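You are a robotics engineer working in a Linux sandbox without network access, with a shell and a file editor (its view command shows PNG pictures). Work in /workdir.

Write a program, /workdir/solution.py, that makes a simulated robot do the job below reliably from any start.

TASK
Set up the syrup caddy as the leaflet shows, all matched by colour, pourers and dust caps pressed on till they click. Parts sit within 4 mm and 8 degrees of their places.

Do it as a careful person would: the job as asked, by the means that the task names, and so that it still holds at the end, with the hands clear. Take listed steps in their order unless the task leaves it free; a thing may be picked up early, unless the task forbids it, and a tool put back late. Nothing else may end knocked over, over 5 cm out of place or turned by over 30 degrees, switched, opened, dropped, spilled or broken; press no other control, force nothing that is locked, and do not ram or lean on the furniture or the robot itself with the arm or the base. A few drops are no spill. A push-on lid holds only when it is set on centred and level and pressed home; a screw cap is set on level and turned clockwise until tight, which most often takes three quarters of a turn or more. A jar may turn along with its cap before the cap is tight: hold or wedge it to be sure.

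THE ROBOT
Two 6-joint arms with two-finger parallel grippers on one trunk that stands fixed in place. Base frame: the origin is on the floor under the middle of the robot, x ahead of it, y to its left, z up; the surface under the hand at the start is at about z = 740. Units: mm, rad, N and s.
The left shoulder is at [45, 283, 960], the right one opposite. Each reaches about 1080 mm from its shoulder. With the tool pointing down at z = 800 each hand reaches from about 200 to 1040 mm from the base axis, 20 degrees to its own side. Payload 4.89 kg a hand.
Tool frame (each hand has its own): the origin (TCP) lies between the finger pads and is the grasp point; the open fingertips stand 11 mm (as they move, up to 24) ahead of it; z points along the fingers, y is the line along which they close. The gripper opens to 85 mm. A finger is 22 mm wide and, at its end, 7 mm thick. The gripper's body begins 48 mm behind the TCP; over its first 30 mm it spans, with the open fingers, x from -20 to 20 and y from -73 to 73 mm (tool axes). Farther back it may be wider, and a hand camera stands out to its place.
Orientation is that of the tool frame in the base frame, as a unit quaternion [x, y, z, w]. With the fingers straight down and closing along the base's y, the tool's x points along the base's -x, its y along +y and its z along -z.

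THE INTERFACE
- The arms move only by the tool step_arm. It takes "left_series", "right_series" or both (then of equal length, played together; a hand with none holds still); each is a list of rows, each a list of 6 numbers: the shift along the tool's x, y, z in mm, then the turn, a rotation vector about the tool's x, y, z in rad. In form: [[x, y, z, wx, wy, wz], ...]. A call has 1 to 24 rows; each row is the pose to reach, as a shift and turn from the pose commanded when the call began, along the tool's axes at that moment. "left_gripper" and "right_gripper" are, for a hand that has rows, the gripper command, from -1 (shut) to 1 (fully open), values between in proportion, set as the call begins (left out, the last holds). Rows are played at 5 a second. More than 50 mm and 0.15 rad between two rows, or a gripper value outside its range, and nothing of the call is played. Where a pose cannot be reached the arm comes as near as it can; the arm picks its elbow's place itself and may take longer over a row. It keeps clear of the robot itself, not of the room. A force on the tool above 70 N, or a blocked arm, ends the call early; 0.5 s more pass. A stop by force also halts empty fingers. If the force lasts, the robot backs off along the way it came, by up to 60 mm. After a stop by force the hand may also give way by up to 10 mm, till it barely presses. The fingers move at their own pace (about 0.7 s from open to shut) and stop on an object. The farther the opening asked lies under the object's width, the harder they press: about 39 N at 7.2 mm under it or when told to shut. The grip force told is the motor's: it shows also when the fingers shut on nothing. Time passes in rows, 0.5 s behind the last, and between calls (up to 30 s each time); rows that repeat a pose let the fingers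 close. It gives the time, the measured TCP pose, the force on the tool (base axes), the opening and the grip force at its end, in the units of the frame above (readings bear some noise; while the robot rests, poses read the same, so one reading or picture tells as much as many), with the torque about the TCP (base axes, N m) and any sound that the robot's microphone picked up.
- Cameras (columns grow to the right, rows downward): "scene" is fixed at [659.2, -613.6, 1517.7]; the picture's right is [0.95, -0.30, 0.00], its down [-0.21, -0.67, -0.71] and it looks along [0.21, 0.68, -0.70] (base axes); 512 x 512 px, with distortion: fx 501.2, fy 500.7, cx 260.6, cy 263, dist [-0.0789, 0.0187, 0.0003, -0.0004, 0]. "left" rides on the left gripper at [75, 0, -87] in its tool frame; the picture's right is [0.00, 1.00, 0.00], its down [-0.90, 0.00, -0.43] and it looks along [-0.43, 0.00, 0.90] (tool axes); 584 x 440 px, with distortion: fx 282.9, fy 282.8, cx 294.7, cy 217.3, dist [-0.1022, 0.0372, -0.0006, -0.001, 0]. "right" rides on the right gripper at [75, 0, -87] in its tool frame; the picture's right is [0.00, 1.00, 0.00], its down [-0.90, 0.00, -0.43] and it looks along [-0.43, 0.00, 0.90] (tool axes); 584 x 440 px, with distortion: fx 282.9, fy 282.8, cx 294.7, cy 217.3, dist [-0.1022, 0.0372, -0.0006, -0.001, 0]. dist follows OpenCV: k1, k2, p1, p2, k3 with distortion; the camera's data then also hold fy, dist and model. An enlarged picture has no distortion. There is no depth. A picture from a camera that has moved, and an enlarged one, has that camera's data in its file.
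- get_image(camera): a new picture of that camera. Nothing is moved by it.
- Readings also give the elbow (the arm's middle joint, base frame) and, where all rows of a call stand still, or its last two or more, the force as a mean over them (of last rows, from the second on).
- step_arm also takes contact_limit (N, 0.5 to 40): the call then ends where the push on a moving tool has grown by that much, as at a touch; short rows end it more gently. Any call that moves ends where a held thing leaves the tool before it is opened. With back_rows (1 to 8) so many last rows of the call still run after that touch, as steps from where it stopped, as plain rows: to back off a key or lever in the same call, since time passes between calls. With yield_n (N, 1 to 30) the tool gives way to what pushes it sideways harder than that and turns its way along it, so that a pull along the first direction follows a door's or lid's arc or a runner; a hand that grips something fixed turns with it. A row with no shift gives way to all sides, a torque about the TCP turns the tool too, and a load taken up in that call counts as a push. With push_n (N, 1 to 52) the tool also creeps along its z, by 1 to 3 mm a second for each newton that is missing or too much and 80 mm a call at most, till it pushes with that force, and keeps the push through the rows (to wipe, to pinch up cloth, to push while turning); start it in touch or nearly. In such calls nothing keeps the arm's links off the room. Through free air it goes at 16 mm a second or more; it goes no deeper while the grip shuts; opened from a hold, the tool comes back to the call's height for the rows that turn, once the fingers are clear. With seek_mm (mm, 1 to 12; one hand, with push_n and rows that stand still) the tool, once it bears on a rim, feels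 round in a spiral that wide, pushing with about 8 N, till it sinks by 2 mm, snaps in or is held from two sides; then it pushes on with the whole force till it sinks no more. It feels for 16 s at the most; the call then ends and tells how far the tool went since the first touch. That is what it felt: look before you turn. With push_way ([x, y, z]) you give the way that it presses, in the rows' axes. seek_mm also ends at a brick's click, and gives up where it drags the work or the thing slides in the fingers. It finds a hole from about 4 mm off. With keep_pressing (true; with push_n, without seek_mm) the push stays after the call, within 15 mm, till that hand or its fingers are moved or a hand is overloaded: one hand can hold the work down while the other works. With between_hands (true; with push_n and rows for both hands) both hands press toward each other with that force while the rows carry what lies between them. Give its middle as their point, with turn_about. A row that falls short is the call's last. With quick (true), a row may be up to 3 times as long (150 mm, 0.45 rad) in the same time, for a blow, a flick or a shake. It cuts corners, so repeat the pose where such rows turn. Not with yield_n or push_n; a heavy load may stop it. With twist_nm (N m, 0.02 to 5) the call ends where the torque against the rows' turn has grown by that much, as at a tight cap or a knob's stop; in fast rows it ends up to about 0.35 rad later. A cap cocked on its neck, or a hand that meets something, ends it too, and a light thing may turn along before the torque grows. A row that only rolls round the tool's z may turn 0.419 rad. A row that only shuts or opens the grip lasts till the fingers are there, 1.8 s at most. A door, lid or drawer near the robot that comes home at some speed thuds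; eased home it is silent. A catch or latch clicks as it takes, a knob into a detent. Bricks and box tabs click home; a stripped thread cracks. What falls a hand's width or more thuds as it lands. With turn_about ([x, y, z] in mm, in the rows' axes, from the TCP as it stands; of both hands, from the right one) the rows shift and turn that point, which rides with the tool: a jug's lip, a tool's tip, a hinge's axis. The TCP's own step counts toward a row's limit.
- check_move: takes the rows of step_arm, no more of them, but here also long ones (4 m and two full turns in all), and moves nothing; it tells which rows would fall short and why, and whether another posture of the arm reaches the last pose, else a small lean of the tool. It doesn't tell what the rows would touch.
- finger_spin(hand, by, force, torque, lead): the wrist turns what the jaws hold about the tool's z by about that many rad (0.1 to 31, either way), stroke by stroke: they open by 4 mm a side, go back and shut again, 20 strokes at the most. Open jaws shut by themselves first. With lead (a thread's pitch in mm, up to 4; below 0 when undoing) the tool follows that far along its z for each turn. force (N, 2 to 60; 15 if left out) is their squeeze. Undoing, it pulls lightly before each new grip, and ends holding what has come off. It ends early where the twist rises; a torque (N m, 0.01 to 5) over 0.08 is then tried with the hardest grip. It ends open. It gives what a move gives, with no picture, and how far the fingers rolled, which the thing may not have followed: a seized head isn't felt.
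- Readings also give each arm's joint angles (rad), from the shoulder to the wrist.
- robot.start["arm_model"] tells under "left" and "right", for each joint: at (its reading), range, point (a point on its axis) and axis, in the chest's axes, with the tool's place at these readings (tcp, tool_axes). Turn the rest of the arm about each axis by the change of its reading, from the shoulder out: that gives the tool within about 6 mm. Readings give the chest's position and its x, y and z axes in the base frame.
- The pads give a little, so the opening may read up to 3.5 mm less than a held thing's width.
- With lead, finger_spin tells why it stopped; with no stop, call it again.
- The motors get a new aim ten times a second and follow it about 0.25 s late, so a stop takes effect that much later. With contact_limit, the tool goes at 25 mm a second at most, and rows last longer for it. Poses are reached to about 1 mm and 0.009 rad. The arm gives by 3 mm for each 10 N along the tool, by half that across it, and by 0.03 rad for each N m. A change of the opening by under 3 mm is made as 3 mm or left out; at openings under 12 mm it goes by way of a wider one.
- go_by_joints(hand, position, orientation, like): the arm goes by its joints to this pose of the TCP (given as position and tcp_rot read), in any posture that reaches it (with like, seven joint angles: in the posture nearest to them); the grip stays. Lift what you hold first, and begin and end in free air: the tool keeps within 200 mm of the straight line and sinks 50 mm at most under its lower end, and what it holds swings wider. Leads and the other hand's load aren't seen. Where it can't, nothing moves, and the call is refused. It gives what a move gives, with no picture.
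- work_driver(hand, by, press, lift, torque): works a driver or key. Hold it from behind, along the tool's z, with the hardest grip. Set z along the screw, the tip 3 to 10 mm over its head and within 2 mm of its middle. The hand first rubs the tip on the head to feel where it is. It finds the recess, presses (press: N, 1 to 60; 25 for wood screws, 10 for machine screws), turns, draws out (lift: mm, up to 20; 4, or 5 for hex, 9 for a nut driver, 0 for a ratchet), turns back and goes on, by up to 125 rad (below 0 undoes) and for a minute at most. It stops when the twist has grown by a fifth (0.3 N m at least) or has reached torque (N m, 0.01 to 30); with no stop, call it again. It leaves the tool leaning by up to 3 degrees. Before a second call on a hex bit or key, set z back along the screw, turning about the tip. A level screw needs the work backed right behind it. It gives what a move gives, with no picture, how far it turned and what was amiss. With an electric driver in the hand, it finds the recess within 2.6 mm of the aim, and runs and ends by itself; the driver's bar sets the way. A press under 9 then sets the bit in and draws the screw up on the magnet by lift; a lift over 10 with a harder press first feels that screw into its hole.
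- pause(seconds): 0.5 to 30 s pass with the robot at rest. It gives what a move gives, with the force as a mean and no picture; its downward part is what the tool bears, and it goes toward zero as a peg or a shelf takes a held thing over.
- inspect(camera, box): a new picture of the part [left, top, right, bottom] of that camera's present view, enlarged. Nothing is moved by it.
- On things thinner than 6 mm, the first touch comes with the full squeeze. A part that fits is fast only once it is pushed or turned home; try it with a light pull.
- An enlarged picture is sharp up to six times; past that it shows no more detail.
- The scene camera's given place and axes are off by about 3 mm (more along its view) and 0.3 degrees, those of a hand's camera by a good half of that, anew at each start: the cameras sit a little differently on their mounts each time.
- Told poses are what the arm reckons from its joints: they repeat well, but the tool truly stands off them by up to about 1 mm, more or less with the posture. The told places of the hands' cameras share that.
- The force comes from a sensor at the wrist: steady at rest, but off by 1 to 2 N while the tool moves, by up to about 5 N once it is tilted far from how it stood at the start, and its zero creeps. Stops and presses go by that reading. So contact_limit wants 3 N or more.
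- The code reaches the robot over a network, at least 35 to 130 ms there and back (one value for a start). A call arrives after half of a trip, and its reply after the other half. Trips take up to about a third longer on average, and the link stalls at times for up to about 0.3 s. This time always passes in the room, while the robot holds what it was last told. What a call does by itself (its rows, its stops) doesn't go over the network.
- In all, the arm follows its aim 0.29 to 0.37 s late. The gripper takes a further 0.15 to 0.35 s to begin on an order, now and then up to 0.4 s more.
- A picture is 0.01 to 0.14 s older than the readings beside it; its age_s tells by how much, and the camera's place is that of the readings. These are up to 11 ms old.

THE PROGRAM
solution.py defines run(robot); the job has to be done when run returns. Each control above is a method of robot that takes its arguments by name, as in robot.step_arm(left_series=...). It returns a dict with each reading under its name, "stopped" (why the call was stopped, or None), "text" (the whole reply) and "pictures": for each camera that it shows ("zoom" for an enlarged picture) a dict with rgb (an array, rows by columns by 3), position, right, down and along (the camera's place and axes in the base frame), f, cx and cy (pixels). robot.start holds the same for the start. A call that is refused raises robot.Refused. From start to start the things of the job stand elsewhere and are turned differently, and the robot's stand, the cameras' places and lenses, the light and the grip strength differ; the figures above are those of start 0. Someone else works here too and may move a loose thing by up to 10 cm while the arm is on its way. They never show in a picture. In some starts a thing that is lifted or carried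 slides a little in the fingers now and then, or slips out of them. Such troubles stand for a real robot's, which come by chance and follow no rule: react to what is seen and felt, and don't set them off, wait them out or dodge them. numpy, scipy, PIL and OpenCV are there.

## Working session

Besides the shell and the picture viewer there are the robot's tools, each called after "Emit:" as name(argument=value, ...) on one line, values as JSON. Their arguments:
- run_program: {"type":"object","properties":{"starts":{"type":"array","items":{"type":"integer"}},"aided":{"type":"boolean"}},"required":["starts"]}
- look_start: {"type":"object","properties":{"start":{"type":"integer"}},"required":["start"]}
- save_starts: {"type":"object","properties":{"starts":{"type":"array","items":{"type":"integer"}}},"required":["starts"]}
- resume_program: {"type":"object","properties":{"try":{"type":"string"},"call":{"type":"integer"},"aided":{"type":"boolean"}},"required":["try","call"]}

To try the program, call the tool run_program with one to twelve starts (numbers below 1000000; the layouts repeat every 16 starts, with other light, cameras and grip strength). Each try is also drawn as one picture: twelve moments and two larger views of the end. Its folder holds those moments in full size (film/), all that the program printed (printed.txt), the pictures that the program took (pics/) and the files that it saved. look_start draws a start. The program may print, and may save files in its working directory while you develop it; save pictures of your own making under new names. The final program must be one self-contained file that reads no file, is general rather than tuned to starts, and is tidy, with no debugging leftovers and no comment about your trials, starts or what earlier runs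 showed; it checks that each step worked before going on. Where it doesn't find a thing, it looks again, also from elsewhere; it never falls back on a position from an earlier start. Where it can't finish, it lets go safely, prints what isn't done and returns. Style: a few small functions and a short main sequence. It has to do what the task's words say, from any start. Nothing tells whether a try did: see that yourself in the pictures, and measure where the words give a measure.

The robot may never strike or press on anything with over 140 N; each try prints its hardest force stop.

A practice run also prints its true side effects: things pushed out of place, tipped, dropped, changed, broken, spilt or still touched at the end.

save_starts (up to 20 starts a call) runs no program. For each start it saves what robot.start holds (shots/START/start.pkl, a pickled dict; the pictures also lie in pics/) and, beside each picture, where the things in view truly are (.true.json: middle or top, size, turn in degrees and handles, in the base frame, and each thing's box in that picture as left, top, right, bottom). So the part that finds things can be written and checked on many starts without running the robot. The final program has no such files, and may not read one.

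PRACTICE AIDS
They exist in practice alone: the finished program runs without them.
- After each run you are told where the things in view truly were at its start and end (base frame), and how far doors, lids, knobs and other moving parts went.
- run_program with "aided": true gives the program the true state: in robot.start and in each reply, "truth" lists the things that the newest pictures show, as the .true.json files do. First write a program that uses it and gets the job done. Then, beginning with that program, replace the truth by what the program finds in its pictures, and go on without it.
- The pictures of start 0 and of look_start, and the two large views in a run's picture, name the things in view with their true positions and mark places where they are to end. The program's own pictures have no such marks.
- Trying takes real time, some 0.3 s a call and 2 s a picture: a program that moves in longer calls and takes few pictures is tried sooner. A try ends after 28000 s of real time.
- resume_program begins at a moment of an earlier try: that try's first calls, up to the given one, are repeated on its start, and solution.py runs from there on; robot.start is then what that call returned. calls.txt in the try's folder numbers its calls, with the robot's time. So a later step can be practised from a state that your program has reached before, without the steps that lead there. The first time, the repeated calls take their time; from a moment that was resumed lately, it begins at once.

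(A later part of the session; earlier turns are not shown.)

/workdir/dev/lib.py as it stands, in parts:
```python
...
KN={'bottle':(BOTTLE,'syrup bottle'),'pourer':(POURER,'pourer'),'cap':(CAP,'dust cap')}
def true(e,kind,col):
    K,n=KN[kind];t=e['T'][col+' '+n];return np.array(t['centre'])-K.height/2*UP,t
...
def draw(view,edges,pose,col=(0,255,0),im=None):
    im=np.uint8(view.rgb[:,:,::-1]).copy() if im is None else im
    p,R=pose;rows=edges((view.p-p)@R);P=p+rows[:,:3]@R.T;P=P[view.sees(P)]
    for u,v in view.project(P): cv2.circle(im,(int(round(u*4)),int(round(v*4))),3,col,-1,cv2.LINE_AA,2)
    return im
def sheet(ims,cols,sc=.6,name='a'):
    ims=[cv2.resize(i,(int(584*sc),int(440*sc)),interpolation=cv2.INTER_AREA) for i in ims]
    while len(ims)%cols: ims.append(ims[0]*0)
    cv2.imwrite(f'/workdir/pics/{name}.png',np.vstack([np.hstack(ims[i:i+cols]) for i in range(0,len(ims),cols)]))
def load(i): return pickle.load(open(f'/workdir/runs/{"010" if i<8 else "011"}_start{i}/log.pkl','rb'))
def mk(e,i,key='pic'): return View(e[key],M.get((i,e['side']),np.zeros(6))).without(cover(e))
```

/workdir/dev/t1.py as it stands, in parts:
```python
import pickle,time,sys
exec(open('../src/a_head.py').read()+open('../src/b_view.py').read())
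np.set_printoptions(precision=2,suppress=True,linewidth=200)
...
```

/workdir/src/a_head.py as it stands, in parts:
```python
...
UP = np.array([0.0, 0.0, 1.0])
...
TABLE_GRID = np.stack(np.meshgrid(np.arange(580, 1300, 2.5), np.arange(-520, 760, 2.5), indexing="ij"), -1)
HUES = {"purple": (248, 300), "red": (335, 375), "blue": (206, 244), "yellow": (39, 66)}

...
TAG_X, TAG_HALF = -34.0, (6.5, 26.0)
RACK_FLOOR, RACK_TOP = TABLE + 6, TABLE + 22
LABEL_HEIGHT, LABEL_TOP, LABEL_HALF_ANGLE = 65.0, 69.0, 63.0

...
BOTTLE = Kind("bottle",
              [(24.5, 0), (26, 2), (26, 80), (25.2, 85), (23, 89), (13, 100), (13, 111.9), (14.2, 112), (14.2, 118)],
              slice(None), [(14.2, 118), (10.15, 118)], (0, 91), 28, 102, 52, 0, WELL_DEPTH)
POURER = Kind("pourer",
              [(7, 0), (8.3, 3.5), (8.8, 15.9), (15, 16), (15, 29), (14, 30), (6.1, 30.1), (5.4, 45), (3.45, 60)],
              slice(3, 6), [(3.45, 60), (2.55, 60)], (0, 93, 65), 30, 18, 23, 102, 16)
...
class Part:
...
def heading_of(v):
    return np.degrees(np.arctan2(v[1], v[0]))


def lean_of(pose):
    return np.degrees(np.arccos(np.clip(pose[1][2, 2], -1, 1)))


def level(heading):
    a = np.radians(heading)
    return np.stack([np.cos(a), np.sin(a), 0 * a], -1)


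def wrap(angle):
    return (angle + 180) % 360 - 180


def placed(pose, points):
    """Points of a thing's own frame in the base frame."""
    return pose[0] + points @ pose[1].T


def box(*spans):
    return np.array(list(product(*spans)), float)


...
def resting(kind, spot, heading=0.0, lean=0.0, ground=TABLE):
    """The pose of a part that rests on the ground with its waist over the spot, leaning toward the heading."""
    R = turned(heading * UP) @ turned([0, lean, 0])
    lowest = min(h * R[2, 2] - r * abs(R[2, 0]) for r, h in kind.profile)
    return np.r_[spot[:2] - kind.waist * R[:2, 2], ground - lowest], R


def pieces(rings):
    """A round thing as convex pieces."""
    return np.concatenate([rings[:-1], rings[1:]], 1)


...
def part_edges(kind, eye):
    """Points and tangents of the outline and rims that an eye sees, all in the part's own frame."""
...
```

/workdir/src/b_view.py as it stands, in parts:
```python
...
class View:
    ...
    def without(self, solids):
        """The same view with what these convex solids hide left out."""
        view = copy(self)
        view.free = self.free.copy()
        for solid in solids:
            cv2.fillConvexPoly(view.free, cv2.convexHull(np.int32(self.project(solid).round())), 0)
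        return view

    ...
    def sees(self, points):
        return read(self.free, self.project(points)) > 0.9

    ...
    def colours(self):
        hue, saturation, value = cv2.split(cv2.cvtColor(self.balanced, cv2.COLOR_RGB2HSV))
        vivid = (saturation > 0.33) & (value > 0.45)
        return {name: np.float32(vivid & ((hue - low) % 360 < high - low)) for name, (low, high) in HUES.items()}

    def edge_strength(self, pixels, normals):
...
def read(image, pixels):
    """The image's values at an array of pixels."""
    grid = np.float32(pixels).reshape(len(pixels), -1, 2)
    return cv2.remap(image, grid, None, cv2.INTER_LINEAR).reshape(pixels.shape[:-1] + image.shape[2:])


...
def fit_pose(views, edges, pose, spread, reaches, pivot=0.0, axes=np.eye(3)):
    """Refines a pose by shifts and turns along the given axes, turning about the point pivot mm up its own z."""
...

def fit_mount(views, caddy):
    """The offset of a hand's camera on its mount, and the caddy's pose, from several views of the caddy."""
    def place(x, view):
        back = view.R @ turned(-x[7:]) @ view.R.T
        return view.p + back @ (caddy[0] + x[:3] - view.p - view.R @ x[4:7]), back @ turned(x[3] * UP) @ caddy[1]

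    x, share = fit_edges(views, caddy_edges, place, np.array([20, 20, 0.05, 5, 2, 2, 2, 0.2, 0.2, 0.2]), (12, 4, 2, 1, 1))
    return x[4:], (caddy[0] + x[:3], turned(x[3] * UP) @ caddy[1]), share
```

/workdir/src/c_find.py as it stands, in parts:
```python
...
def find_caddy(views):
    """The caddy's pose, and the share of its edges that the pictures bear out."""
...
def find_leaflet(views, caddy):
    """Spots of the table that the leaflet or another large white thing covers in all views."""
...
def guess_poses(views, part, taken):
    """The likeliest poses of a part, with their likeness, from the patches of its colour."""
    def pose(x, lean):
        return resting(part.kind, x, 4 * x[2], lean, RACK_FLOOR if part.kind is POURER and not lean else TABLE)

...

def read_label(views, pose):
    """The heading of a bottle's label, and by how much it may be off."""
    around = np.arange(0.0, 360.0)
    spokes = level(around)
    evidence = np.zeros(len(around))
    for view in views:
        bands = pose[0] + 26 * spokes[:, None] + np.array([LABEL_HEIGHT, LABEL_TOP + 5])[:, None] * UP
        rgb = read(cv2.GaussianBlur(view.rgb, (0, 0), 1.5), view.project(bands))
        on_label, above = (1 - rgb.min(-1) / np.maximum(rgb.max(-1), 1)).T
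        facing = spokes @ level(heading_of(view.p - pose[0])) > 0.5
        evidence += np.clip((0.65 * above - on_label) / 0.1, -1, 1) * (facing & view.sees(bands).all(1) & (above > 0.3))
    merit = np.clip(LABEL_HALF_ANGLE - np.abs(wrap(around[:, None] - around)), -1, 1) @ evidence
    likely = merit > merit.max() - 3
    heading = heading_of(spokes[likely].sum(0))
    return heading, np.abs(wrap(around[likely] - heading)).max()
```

View /workdir/pics/a.png

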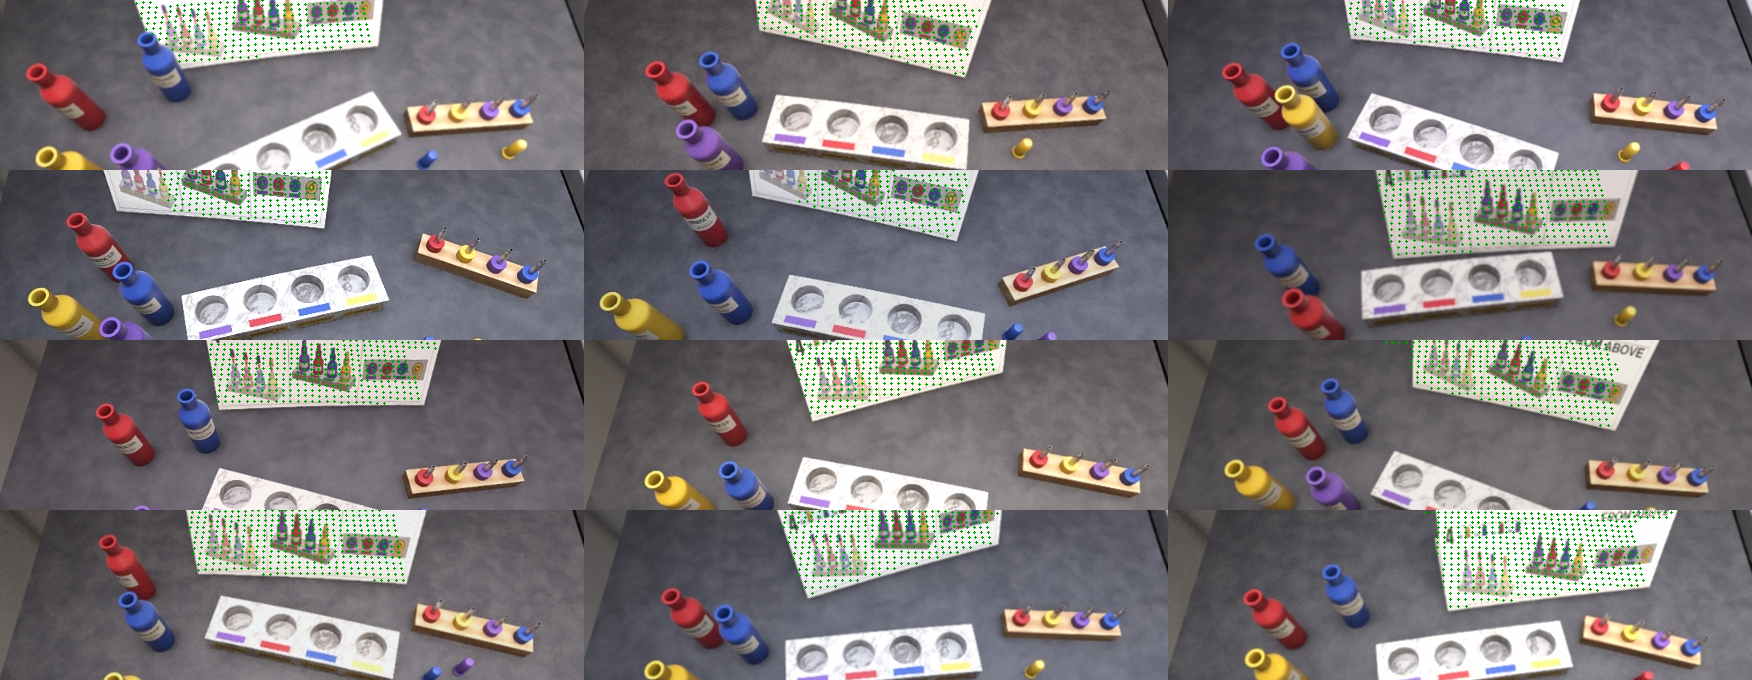

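```bash
cd /workdir/src; python - <<'EOF'
s=open('b_view.py').read()
s=s.replace('''        vivid = (saturation > 0.33) & (value > 0.45)
        return {name: np.float32(vivid & ((hue - low) % 360 < high - low)) for name, (low, high) in HUES.items()}
''','''        return {name: np.float32(((hue - low) % 360 < high - low) & (saturation > least) & (value > 0.45))
                for name, (low, high, least) in COLOURS.items()}
''')
s=s.replace('''def fit_mount''','''def fit_part(views, kind, pose, spread, reaches, axes=np.eye(3)):
    return fit_pose(views, lambda eye: part_edges(kind, eye), pose, spread, reaches, kind.waist, axes)


def fit_mount''')
open('b_view.py','w').write(s)
s=open('a_head.py').read()
s=s.replace('''HUES = {"purple": (248, 300), "red": (335, 375), "blue": (206, 244), "yellow": (39, 66)}''','''# Range of hue, and least saturation.
COLOURS = {"purple": (248, 300, 0.22), "red": (335, 375, 0.33), "blue": (206, 244, 0.33), "yellow": (40, 66, 0.36)}''');open('a_head.py','w').write(s)
s=open('c_find.py').read().replace('HUES','COLOURS')
s=s.replace('''def read_label''','''def fit_stance(views, kind, guess):
    """The pose that fits best among the ways in which a part can rest about as guessed, and its share of edges."""
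    if lean_of(guess) < 1:
        poses = [guess] + [resting(kind, guess[0], 0, lean) for lean in kind.leans if lean == 180]
        spread = (8, 8, 3 if kind is POURER else 0.3, 0, 0, 0)
    else:
        spot, heading = placed(guess, kind.waist * UP), heading_of(guess[1][:, 2])
        poses = [resting(kind, spot, heading + turn, lean)
                 for lean in kind.leans if lean % 180 for turn in (-15, 0, 15, 165, 180, 195)]
        spread = (8, 8, 2, 5, 5, 15)
    return max((fit_part(views, kind, pose, spread, (9, 4, 2, 1)) for pose in poses), key=lambda fit: fit[1])


def read_label''')
open('c_find.py','w').write(s)
EOF
cd ../dev; cat > t7.py <<'EOF'
from lib import *
ims=[]
for i in (8,9,10,11,12):
    L=load(i);E=[e for e in L if e['tag'][0]=='mess']
    V=[mk(e,i) for e in E];c,sh=find_caddy(V);lf=find_leaflet(V,c)
    V=[v.without([placed(c,box((TAG_X-8,TAG_X+8),(-150,150),[0]))]) for v in V]
    for kn in('bottle','cap','pourer'):
        K=KN[kn][0];s=''
        for col in COLOURS:
            b,tt=true(E[1],kn,col)
            if kn=='bottle' and b[2]>748 and tt['tilt']==0: g=[(1,(b,np.eye(3)))]
            else:
                g=guess_poses(V,Part(K,col),lf)
                err=np.linalg.norm(placed(g[0][1],K.height/2*UP)[:2]-tt['centre'][:2])
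                s+=' | %s %.2f e%.0f l%.0f/%d'%(col[0],g[0][0],err,lean_of(g[0][1]),tt['tilt'])
                for e in L:
                    if e['tag']==('lying',kn,col):
                        t=time.time();v=mk(e,i,'zoom');p,sh=fit_stance([v],K,g[0][1]);t2=true(e,kn,col)[1]
                        s+=' Z %.2f e%.1f l%.0f'%(sh,np.linalg.norm(placed(p,K.height/2*UP)-t2['centre']),lean_of(p));ims.append(draw(v,lambda eye:part_edges(K,eye),p))
            V=[v.without(pieces(placed(g[0][1],K.rings))) for v in V]
        print(i,kn[:3],s)
print(time.time()-t)
sheet(ims,6,.5)
for i in (8,9,10,11,12):
    s=''
    for e in load(i):
        if e['tag'][0] in('loose','seated'):
            b,t=true(e,'bottle',e['tag'][2]);v=mk(e,i,'zoom')
            v=v.without([p for c in COLOURS if c!=e['tag'][2] and np.linalg.norm(true(e,'bottle',c)[0]-v.p)<np.linalg.norm(b-v.p) for p in pieces(placed((true(e,'bottle',c)[0],np.eye(3)),BOTTLE.rings))])
            p,sh=fit_part([v],BOTTLE,(b,np.eye(3)),(5,5,.3,0,0,0),(5,2,1))
            h,d=read_label([v],p);s+=' | %s%s %.2f v%.0f e%.1f±%.0f'%(e['tag'][0][0],e['tag'][2][0],sh,wrap(heading_of(v.p-b)-t['yaw']+90),wrap(h-t['yaw']+90),d)
    print(i,s)
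EOF
python t7.py
```

```text
8 bot  | p 0.74 e1 l91/91 Z 0.86 e0.3 l91
8 cap  | p 0.78 e1 l0/0 | r 0.81 e1 l0/0 | b 0.72 e1 l0/0 | y 0.51 e187 l0/180 Z 0.00 e187.3 l0
8 pou  | p 0.60 e12 l93/93 Z 0.76 e1.2 l92 | r 0.65 e13 l93/93 Z 0.72 e1.7 l92 | b 0.66 e12 l93/93 Z 0.65 e2.5 l91 | y 0.50 e202 l93/93 Z 0.00 e199.9 l93
9 bot  | p 0.70 e1 l0/0
9 cap  | p 0.80 e1 l0/0 | r 0.75 e2 l0/0 | b 0.76 e3 l93/93 Z 0.89 e2.5 l93 | y 0.52 e2 l93/93 Z 0.90 e2.5 l93
9 pou  | p 0.60 e2 l93/93 Z 0.78 e2.2 l94 | r 0.66 e1 l93/93 Z 0.79 e2.8 l92 | b 0.69 e2 l93/93 Z 0.71 e2.5 l94 | y 0.46 e19 l93/93 Z 0.69 e3.1 l94
10 bot  | p 0.42 e5 l91/90 Z 0.62 e5.0 l90
10 cap  | p 0.72 e1 l0/0 | r 0.77 e2 l0/0 | b 0.76 e2 l93/93 Z 0.87 e1.9 l92 | y 0.78 e3 l93/93 Z 0.87 e2.5 l94
10 pou  | p 0.62 e2 l93/93 Z 0.70 e2.2 l93 | r 0.63 e16 l93/93 Z 0.74 e2.4 l92 | b 0.66 e17 l93/65 Z 0.66 e3.1 l66 | y 0.65 e2 l93/93 Z 0.69 e2.2 l94
11 bot  | p 0.71 e2 l91/91 Z 0.82 e1.5 l94
11 cap  | p 0.78 e2 l0/0 | r 0.77 e1 l0/0 | b 0.75 e2 l0/0 | y 0.69 e3 l0/0
11 pou  | p 0.72 e1 l93/93 Z 0.75 e2.2 l94 | r 0.70 e10 l93/0 | b 0.56 e1 l93/93 Z 0.77 e1.7 l94 | y 0.68 e14 l93/93 Z 0.77 e2.3 l93
12 bot  | p 0.69 e0 l91/91 Z 0.87 e4.0 l92
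12 cap  | p 0.80 e1 l0/0 | r 0.77 e1 l0/0 | b 0.70 e2 l93/93 Z 0.89 e1.1 l93 | y 0.83 e0 l0/0
12 pou  | p 0.60 e1 l93/93 Z 0.72 e1.1 l93 | r 0.72 e1 l93/93 Z 0.71 e1.4 l93 | b 0.68 e1 l93/93 Z 0.75 e1.3 l94 | y 0.69 e13 l93/93 Z 0.67 e1.6 l93
1.0315678119659424
8  | lp 0.80 v48 e6.5±2 | lr 0.77 v25 e6.5±2 | lb 0.82 v7 e5.5±4 | ly 0.87 v4 e4.5±4 | sr 0.65 v46 e6.5±2 | sr 0.67 v21 e19.0±13 | sb 0.66 v44 e0.6±17 | sb 0.67 v19 e-13.5±14 | sy 0.66 v46 e6.5±2 | sy 0.62 v21 e7.5±2
9  | lp 0.88 v41 e5.5±2 | lr 0.77 v31 e6.5±2 | lb 0.88 v8 e-3.5±24 | ly 0.87 v23 e6.5±2 | sr 0.69 v46 e6.5±2 | sr 0.68 v21 e9.0±3 | sb 0.67 v44 e-8.4±17 | sb 0.68 v19 e-21.0±11 | sy 0.66 v43 e5.5±2 | sy 0.61 v19 e6.5±2
10  | lp 0.75 v46 e6.5±2 | lr 0.78 v5 e6.0±4 | lb 0.80 v4 e5.0±5 | ly 0.84 v-15 e-7.0±2 | sr 0.66 v45 e6.5±2 | sb 0.69 v46 e-5.5±15 | sb 0.69 v21 e-18.0±10 | sy 0.65 v44 e5.5±2 | sy 0.65 v19 e6.5±2
11  | lp 0.82 v-1 e1.0±5 | lr 0.82 v63 e6.5±2 | lb 0.75 v14 e12.0±5 | ly 0.87 v10 e9.5±4 | sr 0.66 v45 e6.5±2 | sr 0.64 v20 e22.5±8 | sb 0.65 v43 e6.5±2 | sb 0.67 v18 e6.5±14 | sy 0.63 v47 e5.5±2 | sy 0.63 v22 e6.5±2
12  | lp 0.80 v64 e5.5±2 | lr 0.74 v25 e7.5±2 | lb 0.65 v46 e6.5±2 | ly 0.86 v56 e5.5±2 | sr 0.62 v47 e6.5±2 | sr 0.64 v46 e6.5±2 | sb 0.65 v46 e6.5±2 | sb 0.63 v42 e6.5±2 | sy 0.65 v24 e7.5±2
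```

View /workdir/pics/a.png

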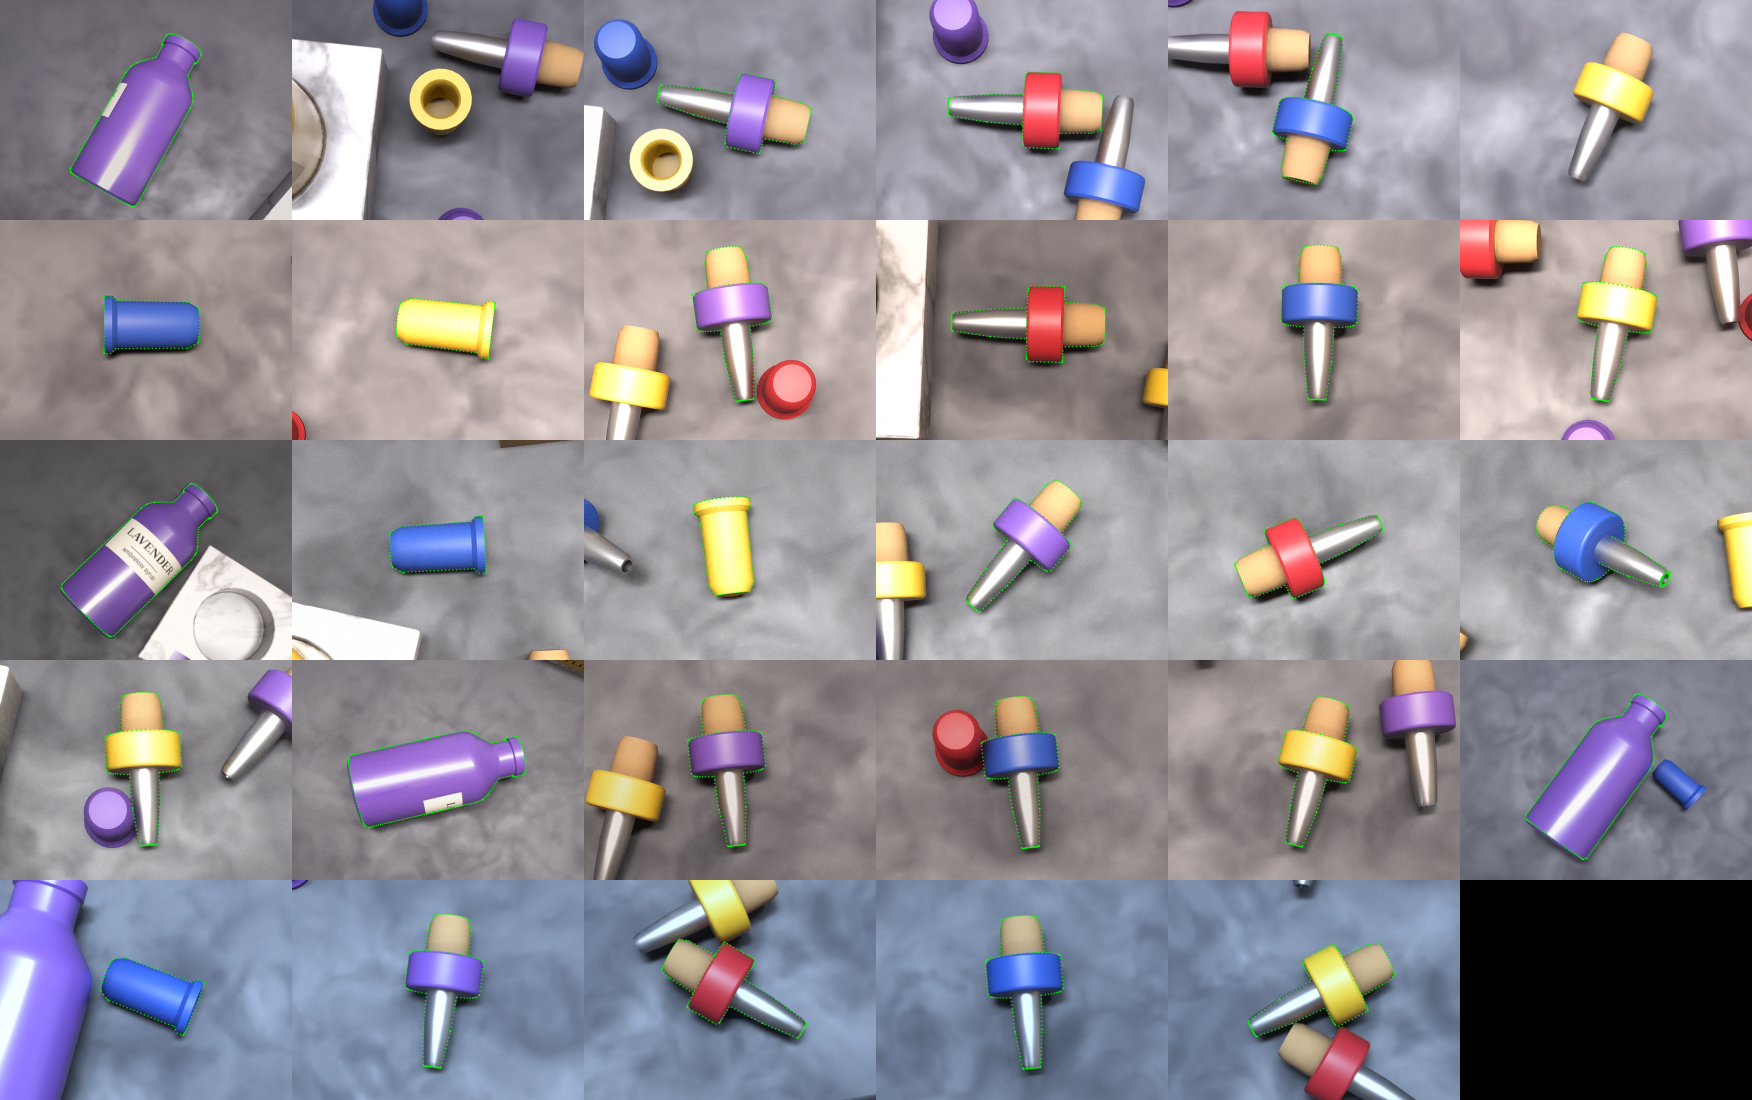

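```bash
cd /workdir/src; python - <<'EOF'
s=open('c_find.py').read()
old=s[s.index("        on_label, above ="):s.index("    merit = np.clip(LABEL_HALF")]
new='''        on_label, above = np.moveaxis(rgb / np.maximum(rgb.mean(-1, keepdims=True), 1) - 1, 1, 0)
        vividness = (above * above).sum(1)
        kept = (on_label * above).sum(1) / np.maximum(vividness, 1e-3)
        facing = spokes @ level(heading_of(view.p - pose[0])) > 0.5
        evidence += np.clip((0.55 - kept) / 0.15, -1, 1) * (facing & view.sees(bands).all(1) & (vividness > 0.06))
'''
s=s.replace(old,new);open('c_find.py','w').write(s)
s=open('a_head.py').read().replace("65.0, 69.0, 63.0","65.0, 69.0, 69.5");open('a_head.py','w').write(s)
EOF
cd ../dev; python t7.py | tail -5
```

```text
8  | lp 0.80 v48 e-0.5±2 | lr 0.77 v25 e0.5±2 | lb 0.82 v7 e6.5±10 | ly 0.87 v4 e4.5±10 | sr 0.65 v46 e-0.5±2 | sr 0.67 v21 e1.5±2 | sb 0.66 v44 e0.5±2 | sb 0.67 v19 e16.5±14 | sy 0.66 v46 e-0.5±2 | sy 0.62 v21 e0.5±2
9  | lp 0.88 v41 e-0.5±2 | lr 0.77 v31 e-0.5±2 | lb 0.88 v8 e-3.0±25 | ly 0.87 v23 e-0.5±2 | sr 0.69 v46 e0.5±2 | sr 0.68 v21 e1.0±2 | sb 0.67 v44 e0.5±2 | sb 0.68 v19 e12.5±16 | sy 0.66 v43 e-1.5±2 | sy 0.61 v19 e0.0±2
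10  | lp 0.75 v46 e0.5±2 | lr 0.78 v5 e5.5±10 | lb 0.80 v4 e3.5±10 | ly 0.84 v-15 e-0.5±2 | sr 0.66 v45 e-0.5±2 | sb 0.69 v46 e1.0±1 | sb 0.69 v21 e15.0±16 | sy 0.65 v44 e-1.5±2 | sy 0.65 v19 e0.0±2
11  | lp 0.82 v-1 e-0.5±10 | lr 0.82 v63 e-0.5±2 | lb 0.75 v14 e11.0±11 | ly 0.87 v10 e9.5±10 | sr 0.66 v45 e0.5±2 | sr 0.64 v20 e19.0±11 | sb 0.65 v43 e0.5±2 | sb 0.67 v18 e13.0±15 | sy 0.63 v47 e-0.5±2 | sy 0.63 v22 e0.5±2
12  | lp 0.80 v64 e-0.5±2 | lr 0.74 v25 e0.5±2 | lb 0.65 v46 e0.5±2 | ly 0.86 v56 e-0.5±2 | sr 0.62 v47 e-0.5±2 | sr 0.64 v46 e0.5±2 | sb 0.65 v46 e0.0±1 | sb 0.63 v42 e0.0±1 | sy 0.65 v24 e0.5±2
```

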